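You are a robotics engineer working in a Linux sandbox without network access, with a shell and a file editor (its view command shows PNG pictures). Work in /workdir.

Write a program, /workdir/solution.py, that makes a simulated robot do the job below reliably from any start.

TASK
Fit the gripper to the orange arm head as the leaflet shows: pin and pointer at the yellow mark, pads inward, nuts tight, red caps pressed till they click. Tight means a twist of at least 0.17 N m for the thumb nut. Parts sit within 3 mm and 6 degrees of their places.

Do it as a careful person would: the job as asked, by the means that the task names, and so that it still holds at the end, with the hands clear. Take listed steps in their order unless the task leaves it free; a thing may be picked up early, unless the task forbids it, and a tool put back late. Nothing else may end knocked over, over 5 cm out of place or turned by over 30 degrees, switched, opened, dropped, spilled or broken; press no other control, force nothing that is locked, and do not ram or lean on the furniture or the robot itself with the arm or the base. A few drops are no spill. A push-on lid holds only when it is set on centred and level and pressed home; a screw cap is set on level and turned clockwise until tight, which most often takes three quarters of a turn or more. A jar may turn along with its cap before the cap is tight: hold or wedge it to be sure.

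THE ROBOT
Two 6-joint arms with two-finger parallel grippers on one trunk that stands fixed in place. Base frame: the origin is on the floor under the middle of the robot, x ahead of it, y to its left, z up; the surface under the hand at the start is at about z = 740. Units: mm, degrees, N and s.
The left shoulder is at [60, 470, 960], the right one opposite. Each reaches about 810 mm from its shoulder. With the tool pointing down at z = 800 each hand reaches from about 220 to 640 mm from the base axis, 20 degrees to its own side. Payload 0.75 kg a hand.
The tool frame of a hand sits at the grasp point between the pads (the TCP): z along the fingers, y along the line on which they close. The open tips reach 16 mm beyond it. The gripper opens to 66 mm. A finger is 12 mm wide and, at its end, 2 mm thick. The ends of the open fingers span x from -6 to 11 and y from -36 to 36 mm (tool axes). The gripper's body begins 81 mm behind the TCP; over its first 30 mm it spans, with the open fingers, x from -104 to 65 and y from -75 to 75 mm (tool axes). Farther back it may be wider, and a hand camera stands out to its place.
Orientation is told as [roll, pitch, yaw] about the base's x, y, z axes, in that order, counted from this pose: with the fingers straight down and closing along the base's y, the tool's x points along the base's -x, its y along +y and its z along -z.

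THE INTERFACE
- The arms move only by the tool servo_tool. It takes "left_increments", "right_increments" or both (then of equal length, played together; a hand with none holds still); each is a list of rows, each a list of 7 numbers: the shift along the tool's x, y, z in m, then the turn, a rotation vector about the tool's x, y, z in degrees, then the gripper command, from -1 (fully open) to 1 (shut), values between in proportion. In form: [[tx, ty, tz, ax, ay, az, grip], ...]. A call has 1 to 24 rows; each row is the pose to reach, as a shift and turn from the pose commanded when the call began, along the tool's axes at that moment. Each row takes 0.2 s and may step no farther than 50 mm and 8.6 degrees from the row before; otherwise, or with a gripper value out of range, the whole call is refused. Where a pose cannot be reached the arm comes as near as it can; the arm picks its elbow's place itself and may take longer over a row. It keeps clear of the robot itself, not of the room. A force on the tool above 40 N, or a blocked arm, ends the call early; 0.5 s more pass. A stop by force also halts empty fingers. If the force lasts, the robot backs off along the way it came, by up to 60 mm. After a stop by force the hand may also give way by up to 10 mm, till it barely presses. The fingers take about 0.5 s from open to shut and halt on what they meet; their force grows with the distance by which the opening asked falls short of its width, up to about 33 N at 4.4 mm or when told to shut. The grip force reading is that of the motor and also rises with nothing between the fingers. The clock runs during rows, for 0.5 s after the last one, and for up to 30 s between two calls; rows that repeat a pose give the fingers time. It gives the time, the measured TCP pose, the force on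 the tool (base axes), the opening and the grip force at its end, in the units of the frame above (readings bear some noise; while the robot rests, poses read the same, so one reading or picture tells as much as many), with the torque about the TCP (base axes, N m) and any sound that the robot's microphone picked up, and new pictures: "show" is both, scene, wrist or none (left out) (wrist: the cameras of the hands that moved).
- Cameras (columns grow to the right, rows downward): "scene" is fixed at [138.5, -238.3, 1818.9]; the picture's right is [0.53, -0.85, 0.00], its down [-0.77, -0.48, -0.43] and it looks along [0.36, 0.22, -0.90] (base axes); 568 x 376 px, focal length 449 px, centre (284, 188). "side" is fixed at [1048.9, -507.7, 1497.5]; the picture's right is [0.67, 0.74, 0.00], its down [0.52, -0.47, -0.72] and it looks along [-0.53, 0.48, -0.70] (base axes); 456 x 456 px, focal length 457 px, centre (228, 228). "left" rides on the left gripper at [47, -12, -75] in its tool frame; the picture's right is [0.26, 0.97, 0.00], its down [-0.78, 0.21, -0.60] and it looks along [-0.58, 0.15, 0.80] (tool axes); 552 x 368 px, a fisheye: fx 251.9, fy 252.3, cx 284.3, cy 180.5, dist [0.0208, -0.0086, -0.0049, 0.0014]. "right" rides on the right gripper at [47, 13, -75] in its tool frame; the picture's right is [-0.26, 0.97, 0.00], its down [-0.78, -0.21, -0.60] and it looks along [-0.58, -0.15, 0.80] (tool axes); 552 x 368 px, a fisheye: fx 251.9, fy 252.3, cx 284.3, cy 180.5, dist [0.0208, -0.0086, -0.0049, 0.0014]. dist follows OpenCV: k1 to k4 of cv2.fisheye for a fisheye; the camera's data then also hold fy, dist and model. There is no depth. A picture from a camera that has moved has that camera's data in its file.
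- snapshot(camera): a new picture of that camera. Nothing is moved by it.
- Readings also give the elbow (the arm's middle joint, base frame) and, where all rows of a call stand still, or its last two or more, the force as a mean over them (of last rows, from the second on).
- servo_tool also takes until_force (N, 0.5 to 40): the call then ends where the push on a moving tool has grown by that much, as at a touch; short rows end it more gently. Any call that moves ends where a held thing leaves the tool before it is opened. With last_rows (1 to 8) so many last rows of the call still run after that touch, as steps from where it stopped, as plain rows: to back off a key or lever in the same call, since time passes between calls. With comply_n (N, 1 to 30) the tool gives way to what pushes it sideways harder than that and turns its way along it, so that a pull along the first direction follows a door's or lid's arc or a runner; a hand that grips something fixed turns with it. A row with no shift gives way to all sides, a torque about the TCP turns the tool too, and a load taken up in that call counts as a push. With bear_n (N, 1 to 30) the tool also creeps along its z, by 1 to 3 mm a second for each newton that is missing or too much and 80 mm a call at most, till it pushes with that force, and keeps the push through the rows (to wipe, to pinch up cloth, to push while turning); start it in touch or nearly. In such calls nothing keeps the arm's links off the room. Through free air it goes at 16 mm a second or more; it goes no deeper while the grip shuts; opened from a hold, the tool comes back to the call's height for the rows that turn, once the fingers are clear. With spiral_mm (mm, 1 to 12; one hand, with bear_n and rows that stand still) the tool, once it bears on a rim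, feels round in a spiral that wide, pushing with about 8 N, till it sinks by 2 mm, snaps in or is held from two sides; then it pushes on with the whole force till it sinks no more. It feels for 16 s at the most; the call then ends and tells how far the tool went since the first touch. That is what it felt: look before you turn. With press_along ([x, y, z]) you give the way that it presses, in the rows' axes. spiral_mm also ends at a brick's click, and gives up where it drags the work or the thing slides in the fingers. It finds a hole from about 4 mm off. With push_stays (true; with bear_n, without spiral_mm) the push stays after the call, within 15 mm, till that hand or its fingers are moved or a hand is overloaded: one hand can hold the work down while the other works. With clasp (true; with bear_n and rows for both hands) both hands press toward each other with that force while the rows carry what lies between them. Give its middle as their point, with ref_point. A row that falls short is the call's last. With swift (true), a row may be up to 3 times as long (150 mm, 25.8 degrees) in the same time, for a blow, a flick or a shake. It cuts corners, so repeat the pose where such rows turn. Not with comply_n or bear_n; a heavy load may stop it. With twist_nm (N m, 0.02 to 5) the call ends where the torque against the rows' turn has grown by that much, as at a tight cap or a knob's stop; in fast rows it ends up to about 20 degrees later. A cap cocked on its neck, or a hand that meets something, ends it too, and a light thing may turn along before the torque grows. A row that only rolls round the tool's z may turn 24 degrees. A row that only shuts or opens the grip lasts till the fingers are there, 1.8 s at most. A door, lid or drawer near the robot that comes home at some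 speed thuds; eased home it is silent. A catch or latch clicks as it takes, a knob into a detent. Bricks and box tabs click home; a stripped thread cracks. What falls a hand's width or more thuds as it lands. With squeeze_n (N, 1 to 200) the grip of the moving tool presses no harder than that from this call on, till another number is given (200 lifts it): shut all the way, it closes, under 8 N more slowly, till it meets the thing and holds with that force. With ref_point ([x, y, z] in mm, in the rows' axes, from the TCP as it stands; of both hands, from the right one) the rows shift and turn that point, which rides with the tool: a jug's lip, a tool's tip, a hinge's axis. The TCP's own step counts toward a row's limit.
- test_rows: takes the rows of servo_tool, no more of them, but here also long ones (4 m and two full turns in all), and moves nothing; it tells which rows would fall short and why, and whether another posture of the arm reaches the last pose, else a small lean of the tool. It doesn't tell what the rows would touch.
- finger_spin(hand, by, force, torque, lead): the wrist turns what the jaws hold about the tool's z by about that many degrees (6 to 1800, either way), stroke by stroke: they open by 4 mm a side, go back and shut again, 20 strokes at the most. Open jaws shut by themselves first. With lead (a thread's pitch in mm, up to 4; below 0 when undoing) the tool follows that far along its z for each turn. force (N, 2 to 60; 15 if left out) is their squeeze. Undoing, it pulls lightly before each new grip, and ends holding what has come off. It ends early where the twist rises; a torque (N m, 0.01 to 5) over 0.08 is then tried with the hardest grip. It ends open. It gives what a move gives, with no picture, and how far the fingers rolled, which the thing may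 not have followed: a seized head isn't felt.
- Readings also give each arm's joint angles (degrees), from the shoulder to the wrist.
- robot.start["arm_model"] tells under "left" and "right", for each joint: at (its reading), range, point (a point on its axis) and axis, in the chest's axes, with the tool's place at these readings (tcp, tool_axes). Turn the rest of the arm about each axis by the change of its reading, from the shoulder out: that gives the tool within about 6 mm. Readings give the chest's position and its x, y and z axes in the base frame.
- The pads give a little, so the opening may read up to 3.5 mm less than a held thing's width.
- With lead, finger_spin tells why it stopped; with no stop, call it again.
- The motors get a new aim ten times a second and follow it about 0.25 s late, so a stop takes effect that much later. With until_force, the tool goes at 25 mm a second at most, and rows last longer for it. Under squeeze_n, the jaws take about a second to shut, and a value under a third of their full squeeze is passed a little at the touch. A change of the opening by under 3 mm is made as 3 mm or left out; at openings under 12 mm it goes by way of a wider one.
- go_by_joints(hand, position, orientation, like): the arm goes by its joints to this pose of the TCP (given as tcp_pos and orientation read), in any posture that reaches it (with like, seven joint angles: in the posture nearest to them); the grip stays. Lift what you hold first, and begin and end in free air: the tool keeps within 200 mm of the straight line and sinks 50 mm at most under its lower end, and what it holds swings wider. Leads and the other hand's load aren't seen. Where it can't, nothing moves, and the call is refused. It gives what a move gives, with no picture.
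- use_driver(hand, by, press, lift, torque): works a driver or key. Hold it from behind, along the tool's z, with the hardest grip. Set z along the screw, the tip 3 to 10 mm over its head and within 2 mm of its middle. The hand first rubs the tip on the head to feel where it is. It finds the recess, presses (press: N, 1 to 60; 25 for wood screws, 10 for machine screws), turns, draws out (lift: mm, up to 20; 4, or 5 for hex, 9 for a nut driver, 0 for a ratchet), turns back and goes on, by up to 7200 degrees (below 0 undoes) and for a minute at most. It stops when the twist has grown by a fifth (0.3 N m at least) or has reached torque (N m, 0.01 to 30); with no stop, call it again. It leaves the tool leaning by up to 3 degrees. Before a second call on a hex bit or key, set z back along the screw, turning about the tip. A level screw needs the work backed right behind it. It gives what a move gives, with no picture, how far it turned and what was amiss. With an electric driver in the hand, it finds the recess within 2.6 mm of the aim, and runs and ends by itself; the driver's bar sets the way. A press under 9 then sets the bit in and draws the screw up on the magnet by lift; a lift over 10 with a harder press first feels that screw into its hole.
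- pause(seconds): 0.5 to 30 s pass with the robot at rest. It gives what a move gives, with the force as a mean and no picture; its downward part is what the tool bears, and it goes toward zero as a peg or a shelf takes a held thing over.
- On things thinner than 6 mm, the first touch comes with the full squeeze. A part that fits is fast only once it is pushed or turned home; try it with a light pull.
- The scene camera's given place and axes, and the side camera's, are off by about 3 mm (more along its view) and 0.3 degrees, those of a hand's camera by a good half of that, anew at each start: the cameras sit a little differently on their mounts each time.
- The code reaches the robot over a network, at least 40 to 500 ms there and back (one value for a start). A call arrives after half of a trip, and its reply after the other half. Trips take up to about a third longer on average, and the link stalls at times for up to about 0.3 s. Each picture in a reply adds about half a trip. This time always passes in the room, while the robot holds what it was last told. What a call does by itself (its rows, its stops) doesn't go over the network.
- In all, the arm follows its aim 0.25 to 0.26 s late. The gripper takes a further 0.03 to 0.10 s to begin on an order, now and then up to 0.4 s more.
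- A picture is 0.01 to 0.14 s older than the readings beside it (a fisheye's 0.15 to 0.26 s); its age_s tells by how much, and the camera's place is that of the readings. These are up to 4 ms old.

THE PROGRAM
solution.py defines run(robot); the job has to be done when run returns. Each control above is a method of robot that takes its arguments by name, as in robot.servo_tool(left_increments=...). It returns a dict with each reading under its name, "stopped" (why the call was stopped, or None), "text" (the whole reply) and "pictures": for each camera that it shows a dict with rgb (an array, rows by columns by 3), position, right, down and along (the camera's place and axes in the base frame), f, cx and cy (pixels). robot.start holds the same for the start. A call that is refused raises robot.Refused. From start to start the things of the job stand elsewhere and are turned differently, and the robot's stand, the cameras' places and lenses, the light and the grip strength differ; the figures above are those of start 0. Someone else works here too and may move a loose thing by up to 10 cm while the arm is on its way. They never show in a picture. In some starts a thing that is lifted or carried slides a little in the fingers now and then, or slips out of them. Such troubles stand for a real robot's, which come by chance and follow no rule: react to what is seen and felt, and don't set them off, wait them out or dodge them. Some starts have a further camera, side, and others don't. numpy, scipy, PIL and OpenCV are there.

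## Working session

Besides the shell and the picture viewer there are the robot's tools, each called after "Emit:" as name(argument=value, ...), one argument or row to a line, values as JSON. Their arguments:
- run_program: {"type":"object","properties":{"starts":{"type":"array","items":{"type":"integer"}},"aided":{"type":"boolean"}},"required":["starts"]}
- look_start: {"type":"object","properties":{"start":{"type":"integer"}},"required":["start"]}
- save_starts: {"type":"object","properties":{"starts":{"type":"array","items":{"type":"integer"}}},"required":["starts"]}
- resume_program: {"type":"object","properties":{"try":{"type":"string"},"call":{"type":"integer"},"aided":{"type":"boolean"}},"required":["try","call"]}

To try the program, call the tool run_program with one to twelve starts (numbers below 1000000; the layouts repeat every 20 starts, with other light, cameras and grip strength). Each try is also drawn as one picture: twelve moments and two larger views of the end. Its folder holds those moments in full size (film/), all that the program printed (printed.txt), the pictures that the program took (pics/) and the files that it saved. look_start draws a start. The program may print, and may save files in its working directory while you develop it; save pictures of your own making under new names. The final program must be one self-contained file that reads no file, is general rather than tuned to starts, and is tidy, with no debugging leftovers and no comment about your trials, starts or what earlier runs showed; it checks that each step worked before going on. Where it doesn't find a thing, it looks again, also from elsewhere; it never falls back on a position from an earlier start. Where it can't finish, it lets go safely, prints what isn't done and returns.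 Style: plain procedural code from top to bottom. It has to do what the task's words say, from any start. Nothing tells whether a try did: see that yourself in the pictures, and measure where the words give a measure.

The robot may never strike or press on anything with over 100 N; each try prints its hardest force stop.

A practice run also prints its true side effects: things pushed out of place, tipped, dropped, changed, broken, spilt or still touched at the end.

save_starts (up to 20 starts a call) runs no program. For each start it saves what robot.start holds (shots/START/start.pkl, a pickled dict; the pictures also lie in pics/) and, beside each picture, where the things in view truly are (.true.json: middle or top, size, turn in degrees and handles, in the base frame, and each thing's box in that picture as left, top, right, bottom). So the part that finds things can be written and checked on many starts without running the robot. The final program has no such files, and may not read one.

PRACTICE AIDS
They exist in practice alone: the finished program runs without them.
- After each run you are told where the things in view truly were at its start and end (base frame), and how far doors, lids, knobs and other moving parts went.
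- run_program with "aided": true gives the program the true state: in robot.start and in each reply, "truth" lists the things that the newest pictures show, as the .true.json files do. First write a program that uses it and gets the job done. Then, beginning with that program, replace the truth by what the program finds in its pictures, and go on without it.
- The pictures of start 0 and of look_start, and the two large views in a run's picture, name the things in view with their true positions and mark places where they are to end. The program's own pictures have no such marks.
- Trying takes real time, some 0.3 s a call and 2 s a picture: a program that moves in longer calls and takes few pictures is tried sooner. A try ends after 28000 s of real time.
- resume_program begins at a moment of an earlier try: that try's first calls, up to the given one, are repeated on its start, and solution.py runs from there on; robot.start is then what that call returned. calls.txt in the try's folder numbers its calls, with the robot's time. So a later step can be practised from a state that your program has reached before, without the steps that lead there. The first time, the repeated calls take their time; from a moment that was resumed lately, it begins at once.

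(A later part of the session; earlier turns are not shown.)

```bash
cd /workdir && cat src/a_geometry.py src/b_shapes.py
```

```text
"""Fit the gripper kit to the orange arm head, in the order of the leaflet.

Units are mm, degrees and N. A pose is a 4 x 4 matrix. The parts are found with the scene camera and measured with the
hand cameras, by fitting models of their shapes to the pictures. Each arm is first calibrated on the head's flange.
"""
import itertools
import re

import cv2
import numpy as np
from scipy.optimize import least_squares
from scipy.sparse import csr_matrix
from scipy.sparse.csgraph import dijkstra
from scipy.spatial import ConvexHull
from scipy.spatial.transform import Rotation

inv, norm = np.linalg.inv, np.linalg.norm


class Trouble(Exception):
    """A step did not work."""


class Missing(Trouble):
    """A part is nowhere to be seen."""


# ---------------------------------------------------------------- poses and the arms' geometry

def pose(shift=(0, 0, 0), turn=(0, 0, 0)):
    T = np.eye(4)
    T[:3, :3] = cv2.Rodrigues(np.radians(np.array(turn, float)))[0]
    T[:3, 3] = shift
    return T


def twist(T):
    """The shift and the turn of a pose, as six numbers."""
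    return np.r_[T[:3, 3], Rotation.from_matrix(T[:3, :3]).as_rotvec(degrees=True)]


def upright(x, y, z, yaw=0.0):
    return pose((x, y, z), (0, 0, yaw))


def raised(T, height):
    return pose((0, 0, height)) @ T


def carried(T, points):
    return np.asarray(points, float) @ T[:3, :3].T + T[:3, 3]


def yaw_of(T):
    return np.degrees(np.arctan2(T[1, 0] - T[0, 1], T[0, 0] + T[1, 1]))


def tilt_of(T):
    return np.degrees(np.arccos(np.clip(T[2, 2], -1, 1)))


HANDS = ("left", "right")
SIDE = {"left": 1, "right": -1}
UPPER_ARM, FOREARM, HAND_LENGTH = np.hypot(59.5, 300), 300.05, 199.8
ELBOW_BEND = np.degrees(np.arctan2(59.5, 300))
JOINT_LOW = np.array([-168, -98, 9, -167, 7, -167])  # the joints' ranges, less what their readings may be off
JOINT_HIGH = np.array([168, 68, 170, 167, 118, 167])
DOWN = pose(turn=(0, 180, 0))
TIP = pose((5, 0, 15.5))  # the point between the fingertips, in the tool frame
OFF_CENTRE = -0.8  # where the fingers meet, along the tool's y


def shoulder(hand):
    return np.array([60, 470 * SIDE[hand], 960.0])


def links(hand, q):
    """The frames of the six joints and of the tool at these joint angles."""
    s = -SIDE[hand]
    frames = [pose(shoulder(hand), (0, 0, s * q[0]))]
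    for shift, turn in (((0, 0, 0), (0, q[1], 0)), ((59.5, 0, 300), (0, q[2], 0)), ((0, 0, FOREARM), (0, 0, s * q[3])),
                        ((0, 0, 0), (0, q[4], 0)), ((0, 0, 0), (0, 0, s * q[5])), ((0, 0, HAND_LENGTH), (0, 0, 0))):
        frames.append(frames[-1] @ pose(shift, turn))
    return frames


def forward(hand, q):
    return links(hand, q)[-1]


def jacobian(hand, q, point=None):
    """How a point of the tool shifts (mm) and the tool turns (degrees), in base axes, for a degree of each joint."""
    frames, s = links(hand, q), -SIDE[hand]
    point = frames[-1][:3, 3] if point is None else point
    axes = np.array([s * F[:3, 2] if i in (0, 3, 5) else F[:3, 1] for i, F in enumerate(frames[:6])])
    return np.c_[np.radians(np.cross(axes, [point - F[:3, 3] for F in frames[:6]])), axes].T


def difference(goal, T):
    """The shift and the turn, in base axes, that take T to the goal."""
    return np.r_[goal[:3, 3] - T[:3, 3], twist(goal @ inv(T))[3:]]


def wrist_reach(hand, T):
    """The way from the shoulder to the wrist for this tool pose, or for each of a stack of poses."""
    return T[..., :3, 3] - HAND_LENGTH * T[..., :3, 2] - shoulder(hand)


def backward(hand, T):
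    """The joint angles for this tool pose, or for each of a stack of poses."""
    s, (x, y, z) = -SIDE[hand], wrist_reach(hand, T).T
    bend = np.arccos(np.clip((x * x + y * y + z * z - UPPER_ARM ** 2 - FOREARM ** 2) / (2 * UPPER_ARM * FOREARM), -1, 1))
    heading = np.arctan2(y, x)
    rise = np.arctan2(np.hypot(x, y), z) - np.arctan2(FOREARM * np.sin(bend), UPPER_ARM + FOREARM * np.cos(bend))
    ch, sh, cp, sp = np.cos(heading), np.sin(heading), np.cos(rise + bend), np.sin(rise + bend)
    forearm = np.array([[ch * cp, sh * cp, -sp], [-sh, ch, 0 * sh], [ch * sp, sh * sp, cp]])
    M = np.einsum("ij...,...jk->ik...", forearm, T[..., :3, :3])
    q = [s * heading, rise, bend, s * np.arctan2(M[1, 2], M[0, 2]), np.arccos(np.clip(M[2, 2], -1, 1)),
         s * np.arctan2(M[2, 1], -M[2, 0])]
    return np.degrees(q).T + [0, -ELBOW_BEND, ELBOW_BEND, 0, 0, 0]


def tool_at(point, yaw=0.0, lean=0.0):
    """The tool pose with the fingertips at this point, leant about the closing line so that they point towards yaw."""
    return pose(point, (0, 0, yaw)) @ pose(turn=(0, -lean, 0)) @ DOWN @ inv(TIP)


# ---------------------------------------------------------------- shapes
# A model is a list of convex solids. Each has a colour for its top and one for its sides (None: no sure colour), and
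# tells which of its edges show in a picture: t(op), b(ottom), v(ertical), and f(ar) for an end that faces away.

COLOURS = ("table", "grey", "dark", "yellow", "red", "orange", "blue", "hole", "lit", "shade")


def slab(outline, z0, z1, top=None, side=None, edges="tbv"):
    corners = np.array(outline, float)
    along = np.roll(corners, -1, 0) - corners
    out = np.c_[along[:, 1], -along[:, 0]] / norm(along, axis=1)[:, None]
    planes = np.r_[np.c_[out, np.zeros(len(out)), -(out * corners).sum(1)], [[0, 0, -1, z0], [0, 0, 1, -z1]]]
    centre = corners.mean(0)
    return dict(corners=corners, planes=planes, centre=centre, radius=norm(corners - centre, axis=1).max(),
                z=(z0, z1), colours=(side, top), edges=edges)


def block(x0, x1, y0, y1, z0, z1, *looks):
    return slab([(x0, y0), (x1, y0), (x1, y1), (x0, y1)], z0, z1, *looks)


def strip(length, width, corner, z0, z1, *looks):
    x, y = length / 2, width / 2
    half = [(x, corner - y), (x, y - corner), (x - corner, y), (corner - x, y)]
    return slab(half + [(-a, -b) for a, b in half], z0, z1, *looks)


def rod(x, y, radius, z0, z1, top=None, side=None, edges="tbv"):
    return dict(centre=np.array([x, y], float), radius=radius, z=(z0, z1), colours=(side, top), edges=edges)


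def spot(x, y, radius, z, colour=None):
    return rod(x, y, radius, z - 0.01, z + 0.03 - radius / 1000, colour, None, "t")


def spot_below(radius, z):
    return rod(0, 0, radius, z - 0.03, z, None, None, "b")


def placed(model, T):
    """The model as it stands upright at this pose."""
    flat, solids = upright(*T[:3, 3], yaw_of(T)), []
    for s in model:
        rest = (s["z"][0] + T[2, 3], s["z"][1] + T[2, 3], s["colours"][1], s["colours"][0], s["edges"])
        if "corners" in s:
            solids.append(slab(s["corners"] @ flat[:2, :2].T + flat[:2, 3], *rest))
        else:
            solids.append(rod(*(flat[:2, :2] @ s["centre"] + flat[:2, 3]), s["radius"], *rest))
    return solids


TABLE_Z, FLANGE_Z = 740.0, 840.0
GROUNDS = dict(table=TABLE_Z, dark=750.0, orange=816.0, grey=FLANGE_Z, blue=852.0)  # where a part may rest, by colour
STUD_Y, PIN_Y, POST_X = 60.0, 35.0, 43.3
ROBOT_STAND = dict(block(-300, 160, -640, 640, 0, 835), margin=12)

# The head's origin is the middle of the flange's face; the yellow mark lies towards -y.
HEAD = [block(-107, 170, -108, 108, -100, -90, "dark", None, ""), rod(0, 0, 90, -90, -22, "orange", "orange", ""),
        block(60, 140, -66, 66, -90, -24, "orange", "orange", ""), block(140, 168, -25, 25, -90, -35, None, None, ""),
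        rod(0, 0, 76, -22, 0, "grey", None, "t"), spot(0, 0, 14.6, 0),
        block(-12.6, 12.6, -98.7, -75, -19, -3, "yellow", "yellow"), block(-12.6, 12.6, 75, 98.7, -19, -3, "blue", "blue"),
        spot(0, -PIN_Y, 11.4, 0, "yellow"), spot(0, -PIN_Y, 7.2, 0), spot(0, PIN_Y, 11.4, 0, "blue"), spot(0, PIN_Y, 7.2, 0),
        rod(0, -STUD_Y, 4, 0, 37, None, None, "tbv"), rod(0, STUD_Y, 4, 0, 37, None, None, "tbv")]

# A part's origin is the middle of its underside. The plate's pin hole and the body's pointer lie towards +x, the
# finger's pad towards -y.
CARRIAGE = [block(-15, 15, -24, 14.7, 42.2, 47.5, "grey"), block(-5, 5, -5, 5, 47.5, 58.5, "grey"),
            rod(0, 0, 3.6, 58.5, 68.4, None, None, "tv")]
MODELS = {
    "pin": [rod(0, 0, 6, 1.2, 23.8, "dark", "dark", "fv"), rod(0, 0, 5, 23.8, 25, None, "dark", "t"),
            rod(0, 0, 5, 0, 1.2, None, None, "b")],
    "ring": [rod(0, 0, 14, 1.2, 24, "yellow", "yellow"), spot(0, 0, 9, 24.4, "hole"), spot_below(9, 0.8)],
    "plate": [strip(147.6, 50, 8, 0, 12, "blue", "blue"), spot(0, 0, 15.3, 12), spot(PIN_Y, 0, 7.4, 12, "hole"),
              spot(STUD_Y, 0, 5.3, 12, "hole"), spot(-STUD_Y, 0, 5.3, 12, "hole")],
    "body": [block(-20, 20, -62, 62, 0.5, 42.2, "dark", "dark"), strip(148, 32, 6.4, 0, 8, "grey"),
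             slab([(74, -9.4), (86.5, 0), (74, 9.4)], 0, 8, "yellow", "yellow"),
             block(-8, 8, -19.3, 19.3, 42, 42.6, "grey", None, "t"), block(-14, 14, -68, -62, 6, 18, None, None, ""),
             spot(STUD_Y, 0, 4.8, 8), spot(-STUD_Y, 0, 4.8, 8)]
    + placed(CARRIAGE, upright(0, POST_X, 0)) + placed(CARRIAGE, upright(0, -POST_X, 0, 180)),
    "washer": [rod(0, 0, 11, 0.5, 8.5, "grey"), spot(0, 0, 4.5, 8.9, "hole")],
    "nut": [rod(0, 0, 12.15, 10.2, 24.2, "lit", "yellow"), rod(0, 0, 9, 0, 10.2, None, None, "bv"), spot_below(4.3, 0)],
    "finger": [block(-12, 12, -15.3, 12, 0, 12, "grey"), block(-12, 12, -24, -15.3, 0, 54.8, "grey"),
               block(-10, 10, -28, -24, 27, 53, "dark", "dark"), block(-5.5, 5.5, -5.5, 5.5, -0.03, 12.03, "hole", "hole", "tb")],
    "cap": [rod(0, 0, 8.85, 0, 14.1, "red", "red"), rod(0, 0, 5.9, 14.1, 16.8, "red", "red", "t"), spot_below(4.2, 0),
            rod(0, 0, 2.8, -0.06, 0, None, "shade", ""), rod(0, 0, 2.6, 16.8, 16.83, "lit", None, "")],
}
ROUND = ("pin", "ring", "washer", "nut", "cap")
REVERSIBLE = ("pin", "ring")  # the same either way up

# The ways in which a part that has fallen may lie, besides upright.
FALLEN = {"pin": [pose((0, 0, 6), (0, 90, 0))], "ring": [pose((0, 0, 14), (0, 90, 0))],
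          "nut": [pose((0, 0, 12), (0, 90, 0)), pose((0, 0, 24), (0, 180, 0))],
          "cap": [pose((0, 0, 9), (0, 90, 0)), pose((0, 0, 17), (0, 180, 0)), pose((0, 0, 16.3), (0, 135, 0))],
          "finger": [pose((0, 0, 12), (0, 90, 0)), pose((0, 0, 12), (0, -90, 0)), pose((0, 0, 23.7), (81.6, 0, 0)),
                     pose((0, 0, 16.6), (-122.5, 0, 0))]}
FALLEN_MODELS = dict(MODELS, nut=[dict(s, colours=("yellow", "yellow")) for s in MODELS["nut"][:2]] + MODELS["nut"][2:])

# One of the robot's fingers, as sections along the tool's z: z, x from, x to, and how far its inner and outer faces
# stand outside the opening.
JAW = np.array([[15.5, 0.6, 9.9, 0, 1.5], [0, -5, 12.9, 1.6, 7.1], [-20, -12.5, 16.6, 3.8, 17], [-38, -19.6, 20.1, 5.8, 25],
                [-46, -24, 30, 6.7, 26], [-58, -27, 31, 8, 27], [-62, -27, 18, 8, 27], [-84, -20, 18, 8, 27]])


def jaw_corners(section, opening, side):
    z, x0, x1, inner, outer = section
    return np.array([[x, side * (opening / 2 + y), z] for x, y in ((x0, inner), (x1, inner), (x1, outer), (x0, outer))])


def jaw_solids(opening):
    """Both fingers in the tool frame, a little oversize, as what they hide in a hand camera's picture."""
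    hulls = [ConvexHull(np.concatenate([jaw_corners(s, opening, side) for s in part]))
             for side in (1, -1) for part in (JAW[:4], JAW[3:7], JAW[6:])]
    return [dict(planes=hull.equations - [0, 0, 0, 0.9]) for hull in hulls]


def extent(model):
    """The middle of a model and the radius of a ball round it."""
    low = np.min([np.r_[s["corners"].min(0) if "corners" in s else s["centre"] - s["radius"], s["z"][0]] for s in model], 0)
    high = np.max([np.r_[s["corners"].max(0) if "corners" in s else s["centre"] + s["radius"], s["z"][1]] for s in model], 0)
    return (low + high) / 2, np.hypot((high - low)[:2].max(), high[2] - low[2]) / 2


def within(model, low, high):
    """The solids that may reach into the box between these corners."""
    return [s for s in model if s["z"][1] > low[2] and low[0] - s["radius"] < s["centre"][0] < high[0] + s["radius"]
            and low[1] - s["radius"] < s["centre"][1] < high[1] + s["radius"]]


def cast(model, origin, rays):
    """For each ray: how far it goes before it meets the model, and the index of the colour there (-1: none sure)."""
    nearest, colour = np.full(len(rays), np.inf), np.full(len(rays), -1)
    rays = np.where(abs(rays) < 1e-9, 1e-9, rays)
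    for s in model:
        if "planes" in s:
            slope = s["planes"][:, :3] @ rays.T
            t = -(s["planes"] @ np.r_[origin, 1])[:, None] / slope
            enter, leave = np.where(slope < 0, t, 0).max(0), np.where(slope > 0, t, np.inf).min(0)
        else:
            d, a = origin[:2] - s["centre"], rays[:, 0] ** 2 + rays[:, 1] ** 2
            mid = -(rays[:, :2] @ d) / a
            half = np.sqrt(np.maximum(mid ** 2 - (d @ d - s["radius"] ** 2) / a, 0))
            t = (np.array(s["z"])[:, None] - origin[2]) / rays[:, 2]
            enter, leave = np.maximum(np.maximum(mid - half, t.min(0)), 0), np.minimum(mid + half, t.max(0))
        hit = (enter < leave) & (enter < nearest)
        nearest[hit] = enter[hit]
        if "colours" in s:
            side, top = (COLOURS.index(c) if c else -1 for c in s["colours"])
            colour[hit] = np.where(origin[2] + enter[hit] * rays[hit, 2] > s["z"][1] - 1e-3, top, side)
    return nearest, colour


def edge_points(model, eye, spacing):
    """Points along the model's edges as seen from the eye, and the edges' directions there."""
    points, directions, lines = [], [], []
    for s in model:
        z0, z1 = s["z"]
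        levels = [z for flag, z, far in (("b", z0, eye[2] > z0), ("t", z1, eye[2] < z1))
                  if flag in s["edges"] or far and "f" in s["edges"]]
        if "corners" in s:
            posts = s["corners"]
            lines += [((*a, z), (*b, z)) for z in levels for a, b in zip(posts, np.roll(posts, -1, 0))]
        else:
            count = max(12, int(2 * np.pi * s["radius"] / spacing))
            angles = np.arange(count) * 2 * np.pi / count
            out = np.c_[np.cos(angles), np.sin(angles)]
            for z in levels:
                points.append(np.c_[s["centre"] + s["radius"] * out, np.full(count, z)])
                directions.append(np.c_[-out[:, 1], out[:, 0], np.zeros(count)])
            d = eye[:2] - s["centre"]
            grazing = np.arctan2(d[1], d[0]) + np.arccos(min(1, s["radius"] / norm(d))) * np.array([1, -1])
            posts = s["centre"] + s["radius"] * np.c_[np.cos(grazing), np.sin(grazing)]
        if "v" in s["edges"]:
            lines += [((*a, z0), (*a, z1)) for a in posts]
    for a, b in np.array(lines):
        count = max(2, int(norm(b - a) / spacing))
        points.append(a + np.outer((np.arange(count) + 0.7) / (count + 0.4), b - a))
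        directions.append(np.tile((b - a) / norm(b - a), (count, 1)))
    return np.concatenate(points), np.concatenate(directions)


OUTLINES = {kind: edge_points([dict(s, edges="tbv") for s in model], np.array([1e3, 0, 0]), 8)[0] for kind, model in MODELS.items()}
MIDDLES = {kind: extent(model)[0] * [0, 1, 1] for kind, model in MODELS.items()}
SIZES = {kind: extent(model)[1] for kind, model in MODELS.items()}


def model_of(kind, T):
    return MODELS[kind] if T[2, 2] > 0.9 else FALLEN_MODELS[kind]


def middle_of(kind, T):
    return carried(T, MIDDLES[kind])


def spun(kind, T, angle):
    """The pose of a part after a turn about the vertical through its middle."""
    pivot = pose(middle_of(kind, T))
    return pivot @ pose(turn=(0, 0, angle)) @ inv(pivot) @ T


def resting(kind, rest, place):
    """The pose of a part that rests in this way with its middle over this place."""
    return pose(place - middle_of(kind, rest) * [1, 1, 0]) @ rest


def spins_freely(kind, T):
    return kind in ROUND and abs(T[2, 2]) > 0.9


def solids_of(kind, T):
    """The room that a part takes up at this pose."""
    if T[2, 2] > 0.98:
        return placed(MODELS[kind], T)
    points = carried(T, OUTLINES[kind])
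    return [slab(points[ConvexHull(points[:, :2]).vertices, :2], points[:, 2].min(), points[:, 2].max())]


def distances(model, points):
    """How far each point stays outside the model's solids, taken as columns that reach down to the table."""
    least = np.full(len(points), np.inf)
    for s in model:
        if "planes" in s:
            beside = (s["planes"][:-2, :2] @ points[:, :2].T + s["planes"][:-2, 3:]).max(0)
        else:
            beside = norm(points[:, :2] - s["centre"], axis=1) - s["radius"]
        least = np.minimum(least, np.maximum(beside, points[:, 2] - s["z"][1]) - s.get("margin", 0))
    return least
```

```bash
cd /workdir && cat src/c_vision.py
```

```text
# ---------------------------------------------------------------- pictures
# A view holds a picture, its camera's lens and pose, a map for each colour, and the robot's fingers in front of it.

def ramp(value, low, high):
    return np.clip((value - low) / (high - low), 0, 1)


def table_colour(rgb):
    """The colour of the green table in this picture, or None where too little of it shows."""
    pixels = rgb[::2, ::2].reshape(-1, 3).astype(np.float32)
    green = (pixels[:, 1] > 1.07 * pixels[:, 0]) & (pixels[:, 1] > 1.07 * pixels[:, 2]) & (pixels[:, 1] > 50)
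    return np.median(pixels[green], 0) if green.mean() > 0.04 else None


def colour_maps(smooth, table):
    """How well each pixel goes with each of the colours, after balancing the picture on the table's green."""
    balanced = smooth * np.float32([117, 150, 122] / table)
    bright = balanced.max(2) / 150
    r, g, b = np.log(balanced + 8).transpose(2, 0, 1)
    green, warm = ramp(g - (r + b) / 2, 0.09, 0.17), (r - b) / 2
    plain = 1 - ramp(abs(warm), 0.1, 0.22)
    table = green * plain * ramp(bright, 0.25, 0.45)
    dark = np.maximum((1 - table) * plain * ramp(bright, 0.95, 0.6), ramp(bright, 0.42, 0.28))
    yellow = ramp(g - b, 0.22, 0.45) * ramp(warm, 0.08, 0.2) * ramp(r - g, 0.65, 0.45)
    red, shade = ramp(r - g, 0.2, 0.55) * ramp(g - b, 0.45, 0.25), ramp(bright, 0.85, 0.6)
    return np.dstack([table, (1 - green) * plain * ramp(bright, 0.4, 0.65), dark, yellow, red,
                      ramp(r - g, 0.35, 0.55) * ramp(g - b, 0.15, 0.35), ramp(-warm, 0.15, 0.3),
                      np.maximum.reduce([table, dark, shade]), np.maximum(yellow, red) * (1 - shade), shade])


def camera_pose(picture):
    T = pose(picture["position"])
    T[:3, :3] = Rotation.from_matrix(np.transpose([picture[axis] for axis in ("right", "down", "along")])).as_matrix()
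    return T


def make_view(picture, camera, table):
    smooth = cv2.GaussianBlur(picture["rgb"].astype(np.float32), (0, 0), 0.6)
    return dict(lens=picture, pose=camera, smooth=smooth, maps=colour_maps(smooth, table), jaws=[], tool=np.eye(4))


def pixels_of(view, points):
    lens, (x, y, z) = view["lens"], carried(inv(view["pose"]), points).T
    if lens.get("model") != "fisheye":
        z = np.maximum(z, 1e-6)
        return np.c_[lens["cx"] - 0.5 + lens["f"] * x / z, lens["cy"] - 0.5 + lens["f"] * y / z]
    off_axis = np.maximum(np.hypot(x, y), 1e-9)
    angle = np.minimum(np.arctan2(off_axis, z), 1.5)
    scale = angle * np.polyval([*lens["dist"][::-1], 1], angle ** 2) / off_axis
    return np.c_[lens["cx"] + lens["f"] * scale * x, lens["cy"] + lens["fy"] * scale * y]


def sample(image, pixels):
    """The image's values at a grid of pixel positions."""
    pixels = np.clip(pixels, -9, 9999).astype(np.float32)
    return cv2.remap(image, pixels[..., 0], pixels[..., 1], cv2.INTER_LINEAR)


def shown(view, points, others=(), depth=0.0):
    """Which points lie in the picture and are not hidden by the fingers or the other solids (up to depth behind them)."""
    eye, lens, pixels = view["pose"][:3, 3], view["lens"], pixels_of(view, points)
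    seen = ((pixels > 3) & (pixels < np.array(view["smooth"].shape[1::-1]) - 4)).all(1)
    if view["jaws"]:
        seen &= np.hypot(pixels[:, 0] - lens["cx"], pixels[:, 1] - lens["cy"]) < 1.05 * lens["f"]
    rays, to_tool = points[seen] - eye, inv(view["tool"])
    rays *= 1 + (depth - 0.5) / norm(rays, axis=1)[:, None]
    ends = np.r_[[eye], eye + rays]
    seen[seen] = ((cast(within(others, ends.min(0), ends.max(0)), eye, rays)[0] > 1)
                  & (cast(view["jaws"], carried(to_tool, eye), rays @ to_tool[:3, :3].T)[0] > 1))
    return seen


def best_of(options):
    return max(options, key=lambda option: option[0])


def score_colours(maps, known, colour, body):
    """How well an image of colour indices goes with the colour maps, for each shift. Only known cells count."""
    misfit, weight, total = np.full(np.subtract(known.shape, body.shape) + 1, -1e-3), 1e-3, 0
    for index in np.unique(colour[colour >= 0]):
        mask = (colour == index).astype(np.float32)
        agree = cv2.matchTemplate(maps[..., index] * known, mask / mask.sum(), cv2.TM_CCORR)
        share, say = 1 if known.all() else cv2.matchTemplate(known, mask / mask.sum(), cv2.TM_CCORR), mask.sum() ** 0.4
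        misfit = misfit + say * share * np.log(0.04 + 0.96 * np.clip(agree / (share + 1e-3), 0, 1))
        weight, total = weight + say * share, total + say
    inside = 1 if known.all() else cv2.matchTemplate(known, np.float32(body / body.sum()), cv2.TM_CCORR)
    return np.exp(misfit / (weight + 1e-3 * total)) * np.clip(0.85 + 0.15 * inside, 0, 1) * ramp(inside, 0.05, 0.45)


def match_colours(view, model, T, reach, others=(), ground="table", turns=(0,)):
    """Slide the model's image by up to reach mm over the picture, at each of these turns about the vertical.

    With a ground, the model rests on a level surface of that colour. Gives the best score (0 to 1) and the pose there.
    """
    middle, radius = extent(model)
    eye, target = view["pose"][:3, 3], carried(T, middle)
    line = (target - eye) / norm(target - eye)
    across = np.cross(line, view["pose"][:3, 1])
    across = np.array([across, np.cross(line, across)]) / norm(across)
    cell = min(radius / 13, 3.0)
    inner, slide = int(radius * 1.15 / cell) + 4, int(np.ceil(reach / cell))
    steps = np.arange(-inner - slide, inner + slide + 1) * cell
    grid = target + steps[:, None, None] * across[1] + steps[None, :, None] * across[0]
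    points, size, core = grid.reshape(-1, 3), len(steps), slice(slide, len(steps) - slide)
    others = [s for s in others if not ground or s["z"][1] > GROUNDS[ground] + 3]
    known = shown(view, points, others, 3 * radius if ground else 0).reshape(size, size).astype(np.float32)
    maps, options = sample(view["maps"], pixels_of(view, points).reshape(size, size, 2)), []
    for turn in turns:
        turned = pose(target, (0, 0, turn)) @ pose(-target) @ T
        depth, colour = cast(model, carried(inv(turned), eye), (grid[core, core].reshape(-1, 3) - eye) @ turned[:3, :3])
        body, colour = np.isfinite(depth).reshape(2 * inner + 1, -1).astype(np.uint8), colour.reshape(2 * inner + 1, -1)
        if ground:
            colour[(cv2.dilate(body, np.ones((7, 7))) > 0) & (body == 0)] = COLOURS.index(ground)
        scores = score_colours(maps, known, colour, body)
        row, column = np.unravel_index(scores.argmax(), scores.shape)
        ray = grid[inner + row, inner + column] - eye
        ray *= (target[2] - eye[2]) / min(ray[2], -1e-3) if ground else norm(target - eye) / norm(ray)
        options.append((float(scores[row, column]), pose(eye + ray - target) @ turned))
    return best_of(options)


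def nearest_edges(view, pixels, normals, width):
    """For each pixel: how far along its normal the likeliest edge lies, and how clear that edge is (0 to 1)."""
    steps = np.arange(-int(5 * width + 3), int(5 * width + 3) + 1) * 0.5
    profile = sample(view["smooth"], pixels[:, None] + normals[:, None] * steps[:, None])
    slope = norm(profile[:, 2:] - profile[:, :-2], axis=2)
    before, here, after, steps = slope[:, :-2], slope[:, 1:-1], slope[:, 2:], steps[2:-2]
    clear = here ** 2 / (here ** 2 + 64) * (here > before) * (here >= after)
    best = np.arange(len(pixels)), (clear * np.exp(-0.5 * (steps / width) ** 2)).argmax(1)
    fine = 0.25 * (before - after)[best] / np.minimum((before - 2 * here + after)[best], -1e-6)
    return steps[best[1]] + np.clip(fine, -0.5, 0.5), clear[best]


def fit_edges(view, model, T, spread, widths=(3, 2, 1.5, 1), others=(), pivot=None):
    """Move the model till its edges lie on the picture's. Spread tells how unsure its pose is, in the pivot's frame.

    Gives the share of its edges that were found, the pose, and what the picture tells about it (an information matrix).
    """
    pivot = T if pivot is None else pivot
    local, eye, x = inv(pivot) @ T, view["pose"][:3, 3], np.zeros(6)
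    prior = np.diag(1 / np.array(spread, float) ** 2)
    for width in widths:
        now = pivot @ pose(x[:3], x[3:]) @ local
        own_eye = carried(inv(now), eye)
        points, directions = edge_points(model, own_eye, 3 * norm(own_eye) / view["lens"]["f"])
        rays = points - own_eye
        seen = (cast(model, own_eye, rays)[0] > 1 - 0.5 / norm(rays, axis=1)) & shown(view, carried(now, points), others)
        if seen.sum() < 8:
            return 0.0, T, np.zeros((6, 6))
        points, directions = points[seen], directions[seen]
        pixels = pixels_of(view, carried(now, points))
        normals = (pixels_of(view, carried(now, points + 0.1 * directions)) - pixels)[:, ::-1] * [-1, 1]
        normals /= norm(normals, axis=1)[:, None] + 1e-9
        miss, clear = nearest_edges(view, pixels, normals, width)
        moved = [pixels_of(view, carried(pivot @ pose(y[:3], y[3:]) @ local, points)) for y in x + 0.01 * np.eye(6)]
        slope, step = ((np.array(moved) - pixels) * normals).sum(2).T / 0.01, np.zeros(6)
        for _ in range(8):
            weight = clear / (1 + ((miss - slope @ step) / (0.6 * width)) ** 2) ** 2
            information = slope.T @ (weight[:, None] * slope)
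            step = np.linalg.solve(information + prior, slope.T @ (weight * miss) - prior @ x)
        x += step
    found = (ramp(clear, 0.1, 0.5) * ramp(abs(miss - slope @ step), 1.4, 0.7)).mean()
    return float(found), pivot @ pose(x[:3], x[3:]) @ local, information


# ---------------------------------------------------------------- finding things on the table

MAP_CELL = 2.0
MAP_X, MAP_Y = np.meshgrid(np.arange(170, 900, MAP_CELL), np.arange(-640, 640, MAP_CELL), indexing="ij")
MAIN_COLOUR = dict(pin="dark", ring="yellow", plate="blue", body="grey", washer="grey", nut="yellow", finger="grey", cap="red")
LOOK_ALIKE = dict(plate=(0, 180), body=(0, 180), finger=(0, 45, -45, 90, -90, 180))  # turns that are easily mixed up


def map_points(mask, z):
    return np.c_[MAP_X[mask], MAP_Y[mask], np.full(mask.sum(), z)]


def from_above(view, z, others=()):
    """The colour maps on a level plane, and where that plane is in sight."""
    points = map_points(np.ones(MAP_X.shape, bool), z)
    seen = shown(view, points, others) & (distances(others, points - [0, 0, 20]) > 6)
    return sample(view["maps"], pixels_of(view, points).reshape(*MAP_X.shape, 2)), seen.reshape(MAP_X.shape)


def patches(mask):
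    """The connected patches of a map, largest first, each as a mask."""
    _, labels, stats, _ = cv2.connectedComponentsWithStats(mask.astype(np.uint8))
    return [labels == i + 1 for i in np.argsort(-stats[1:, cv2.CC_STAT_AREA]) if stats[i + 1, cv2.CC_STAT_AREA] >= 12]


def disc(size):
    return cv2.getStructuringElement(cv2.MORPH_ELLIPSE, (int(size / MAP_CELL) | 1,) * 2)


def opened(mask, size):
    return cv2.morphologyEx(mask.astype(np.uint8), cv2.MORPH_OPEN, disc(size)) > 0


def grown(mask, size):
    return cv2.dilate(mask.astype(np.uint8), disc(2 * size)) > 0


def find_head(view):
    """The score and the pose of the arm head in a view from afar."""
    maps, seen = from_above(view, FLANGE_Z - 20)
    best = (0.0, None)
    for patch in patches(opened((maps[..., COLOURS.index("orange")] > 0.5) & seen, 8))[:2]:
        for yaw in range(0, 360, 20):
            guess = upright(MAP_X[patch].mean(), MAP_Y[patch].mean(), FLANGE_Z, yaw) @ pose((-50, 0, 0))
            best = max(best, match_colours(view, HEAD, guess, 70, ground=None), key=lambda match: match[0])
    if best[1] is None:
        return best
    eye, line = view["pose"][:3, 3], best[1][:3, 3] - view["pose"][:3, 3]
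    level = upright(*(eye + line * (FLANGE_Z - eye[2]) / line[2]), yaw_of(best[1]))
    score, T = max((match_colours(view, HEAD, level @ pose(turn=(0, 0, turn)), 9, ground=None)
                    for turn in range(-12, 13, 4)), key=lambda match: match[0])
    return score, fit_edges(view, HEAD, upright(*T[:2, 3], FLANGE_Z, yaw_of(T)), (5, 5, 0.1, 0.01, 0.01, 4), (2, 1.5, 1))[1]


def distance_to(mask):
    return MAP_CELL * cv2.distanceTransform((~mask).astype(np.uint8), cv2.DIST_L2, 5)


def map_table(views, head):
    """A map of the distance to the table's edge, and the walls: the leaflet's stand and what lies beyond the table.

    Walls are wide patches that no view shows green. They rise in steps, each given as its top and the distance to it.
    """
    bare, seen, table = np.zeros((3, *MAP_X.shape), bool)
    for view in views:
        maps, in_sight = from_above(view, TABLE_Z, head)
        bare, seen = bare | opened(in_sight & (maps[..., 0] > 0.6), 14), seen | in_sight
    cv2.fillConvexPoly(table.view(np.uint8), cv2.convexHull(cv2.findNonZero(opened(bare, 40).view(np.uint8))), 1)
    behind = np.maximum.accumulate(opened(seen & ~bare & (MAP_X > 340), 136), 0)
    widened = cv2.dilate(behind.astype(np.uint8), np.ones((1, 41))) > 0
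    return distance_to(~table), [(TABLE_Z + top, distance_to(behind & np.pad(widened, ((cells, 0), (0, 0)))[:len(behind)]))
                                 for cells, top in ((0, 80), (15, 160), (35, 280))]


def on_map(grid, points):
    cells = ((points[:, :2] - [MAP_X[0, 0], MAP_Y[0, 0]]) / MAP_CELL + 0.5).astype(int)
    return grid[tuple(np.clip(cells, 0, np.array(grid.shape) - 1).T)]


def share_shown(view, kind, T, others):
    return shown(view, carried(T, OUTLINES[kind]) + [0, 0, 2], others).mean()


def measure_part(view, kind, T, others, ground="table"):
    """Fit a part that rests on this ground at about this pose. Gives a score and its pose."""
    model, free, fits = model_of(kind, T), spins_freely(kind, T), []
    slid = match_colours(view, model, T, 10, others, ground, (0,) if free else (-14, -7, 0, 7, 14))[1]
    for start in [slid] if norm((slid - T)[:3, 3]) < 3 else [slid, T]:
        spread = (4, 4, 0.6, 0.01, 0.01, 0.01 if free else 8)
        found, fit, _ = fit_edges(view, model, start, spread, (4, 3, 2, 1.5, 1), others, pose(middle_of(kind, start)))
        fits.append((np.sqrt(found * match_colours(view, model, fit, 1, others, ground)[0]), fit))
    return best_of(fits)


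def may_be(kind, patch, maps):
    """Whether a patch on the map shows enough of this part's colour."""
    return maps[patch, COLOURS.index(MAIN_COLOUR[kind])].sum() * MAP_CELL ** 2 > 0.08 * SIZES[kind] ** 2


def explain_patch(view, patch, maps, kinds, others):
    """The upright part that explains most of a patch, as (score, kind, pose, the cells that it covers), or None."""
    cells, eye, options = map_points(patch, TABLE_Z + 6), view["pose"][:3, 3], []
    (x, y), radius = cv2.minEnclosingCircle(np.float32(cells[:, :2]))
    for kind in [kind for kind in kinds if may_be(kind, patch, maps) and radius > 0.3 * SIZES[kind]]:
        reach = min(max(radius - SIZES[kind], 0), 80) + 0.6 * SIZES[kind] + 4
        score, T = match_colours(view, MODELS[kind], upright(x, y, TABLE_Z), reach, others,
                                 turns=(0,) if kind in ROUND else range(0, 360, 20))
        if score > 0.5:
            score, T = best_of(measure_part(view, kind, spun(kind, T, turn), others) for turn in LOOK_ALIKE.get(kind, (0,)))
            covered = patch.copy()
            covered[patch] = np.isfinite(cast(placed(MODELS[kind], T), eye, cells - eye)[0])
            if score > 0.62 and covered.sum() * MAP_CELL ** 2 > 0.3 * SIZES[kind] ** 2:
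                options.append((score, kind, T, covered))
    return max(options, key=lambda option: option[0] * option[3].sum() ** 0.12, default=None)


def sighting(view, kind, T, score, others, ground="table"):
    """A loose part as this view shows it. It is the surer the nearer it is and the more of it shows."""
    sure = score * (0.5 + 0.5 * share_shown(view, kind, T, others)) * (1 - norm(T[:3, 3] - view["pose"][:3, 3]) / 2500)
    return dict(kind=kind, pose=T, ground=ground, sure=sure, fresh=True)


def find_parts(view, kinds, others, area):
    """The parts of these kinds that stand upright on this area of the table in a hand camera's view."""
    maps, seen = from_above(view, TABLE_Z + 6, others)
    parts, waiting = [], patches(opened((maps[..., 0] < 0.5) & seen & area, 5))
    while waiting:
        patch = waiting.pop()
        best = explain_patch(view, patch, maps, kinds, others)
        if best:
            score, kind, T, covered = best
            parts.append(sighting(view, kind, T, score, others))
            waiting += patches(opened(patch & ~grown(covered, 7), 7))
    return parts


def tell_rest(views, kind, place, others, ground):
    """How a part that has fallen rests at about this place, judged from all these views. Gives a score and its pose."""
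    rests = [resting(kind, rest, (*place[:2], GROUNDS[ground])) for rest in [np.eye(4)] + FALLEN.get(kind, [])]
    options = [(0.0, spun(kind, T, turn)) for T in rests for turn in ((0,) if spins_freely(kind, T) else range(0, 360, 30))]
    for view in views:
        fits = [(score, *measure_part(view, kind, T, others, ground)) for score, T in options]
        options = sorted(((before + score, T) for before, score, T in fits), key=lambda option: -option[0])[:14]
    return options[0][0] / len(views), options[0][1]


def find_fallen(view, kind, solids, area):
    """Parts of this kind that rest in any way, on this area of the table or on the head, beside the known solids."""
    eye, parts = view["pose"][:3, 3], []
    for ground, level in GROUNDS.items():
        bare = area.copy() if ground == "table" else np.hypot(MAP_X - solids[1]["centre"][0], MAP_Y - solids[1]["centre"][1]) < 200
        rays = map_points(bare, level) - eye
        depth, colour = cast(solids, eye, rays)
        bare[bare] = depth > 1 if ground == "table" else (colour == COLOURS.index(ground)) & (abs(depth - 1) * -rays[:, 2] < 3)
        maps, seen = from_above(view, level)
        for patch in patches(opened(~grown(~bare, 3) & seen & (maps[..., COLOURS.index(ground)] < 0.5), 5)):
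            cells = map_points(patch, level)
            if may_be(kind, patch, maps) and np.ptp(cells, axis=0).max() < 3.5 * SIZES[kind]:
                place = cells.mean(0) + (eye - cells.mean(0)) * min(0.5 * SIZES[kind], 14) / (eye[2] - level)
                score, T = tell_rest([view], kind, place, solids, ground)
                if score > 0.6:
                    parts.append(sighting(view, kind, T, score, solids, ground))
    return parts
```

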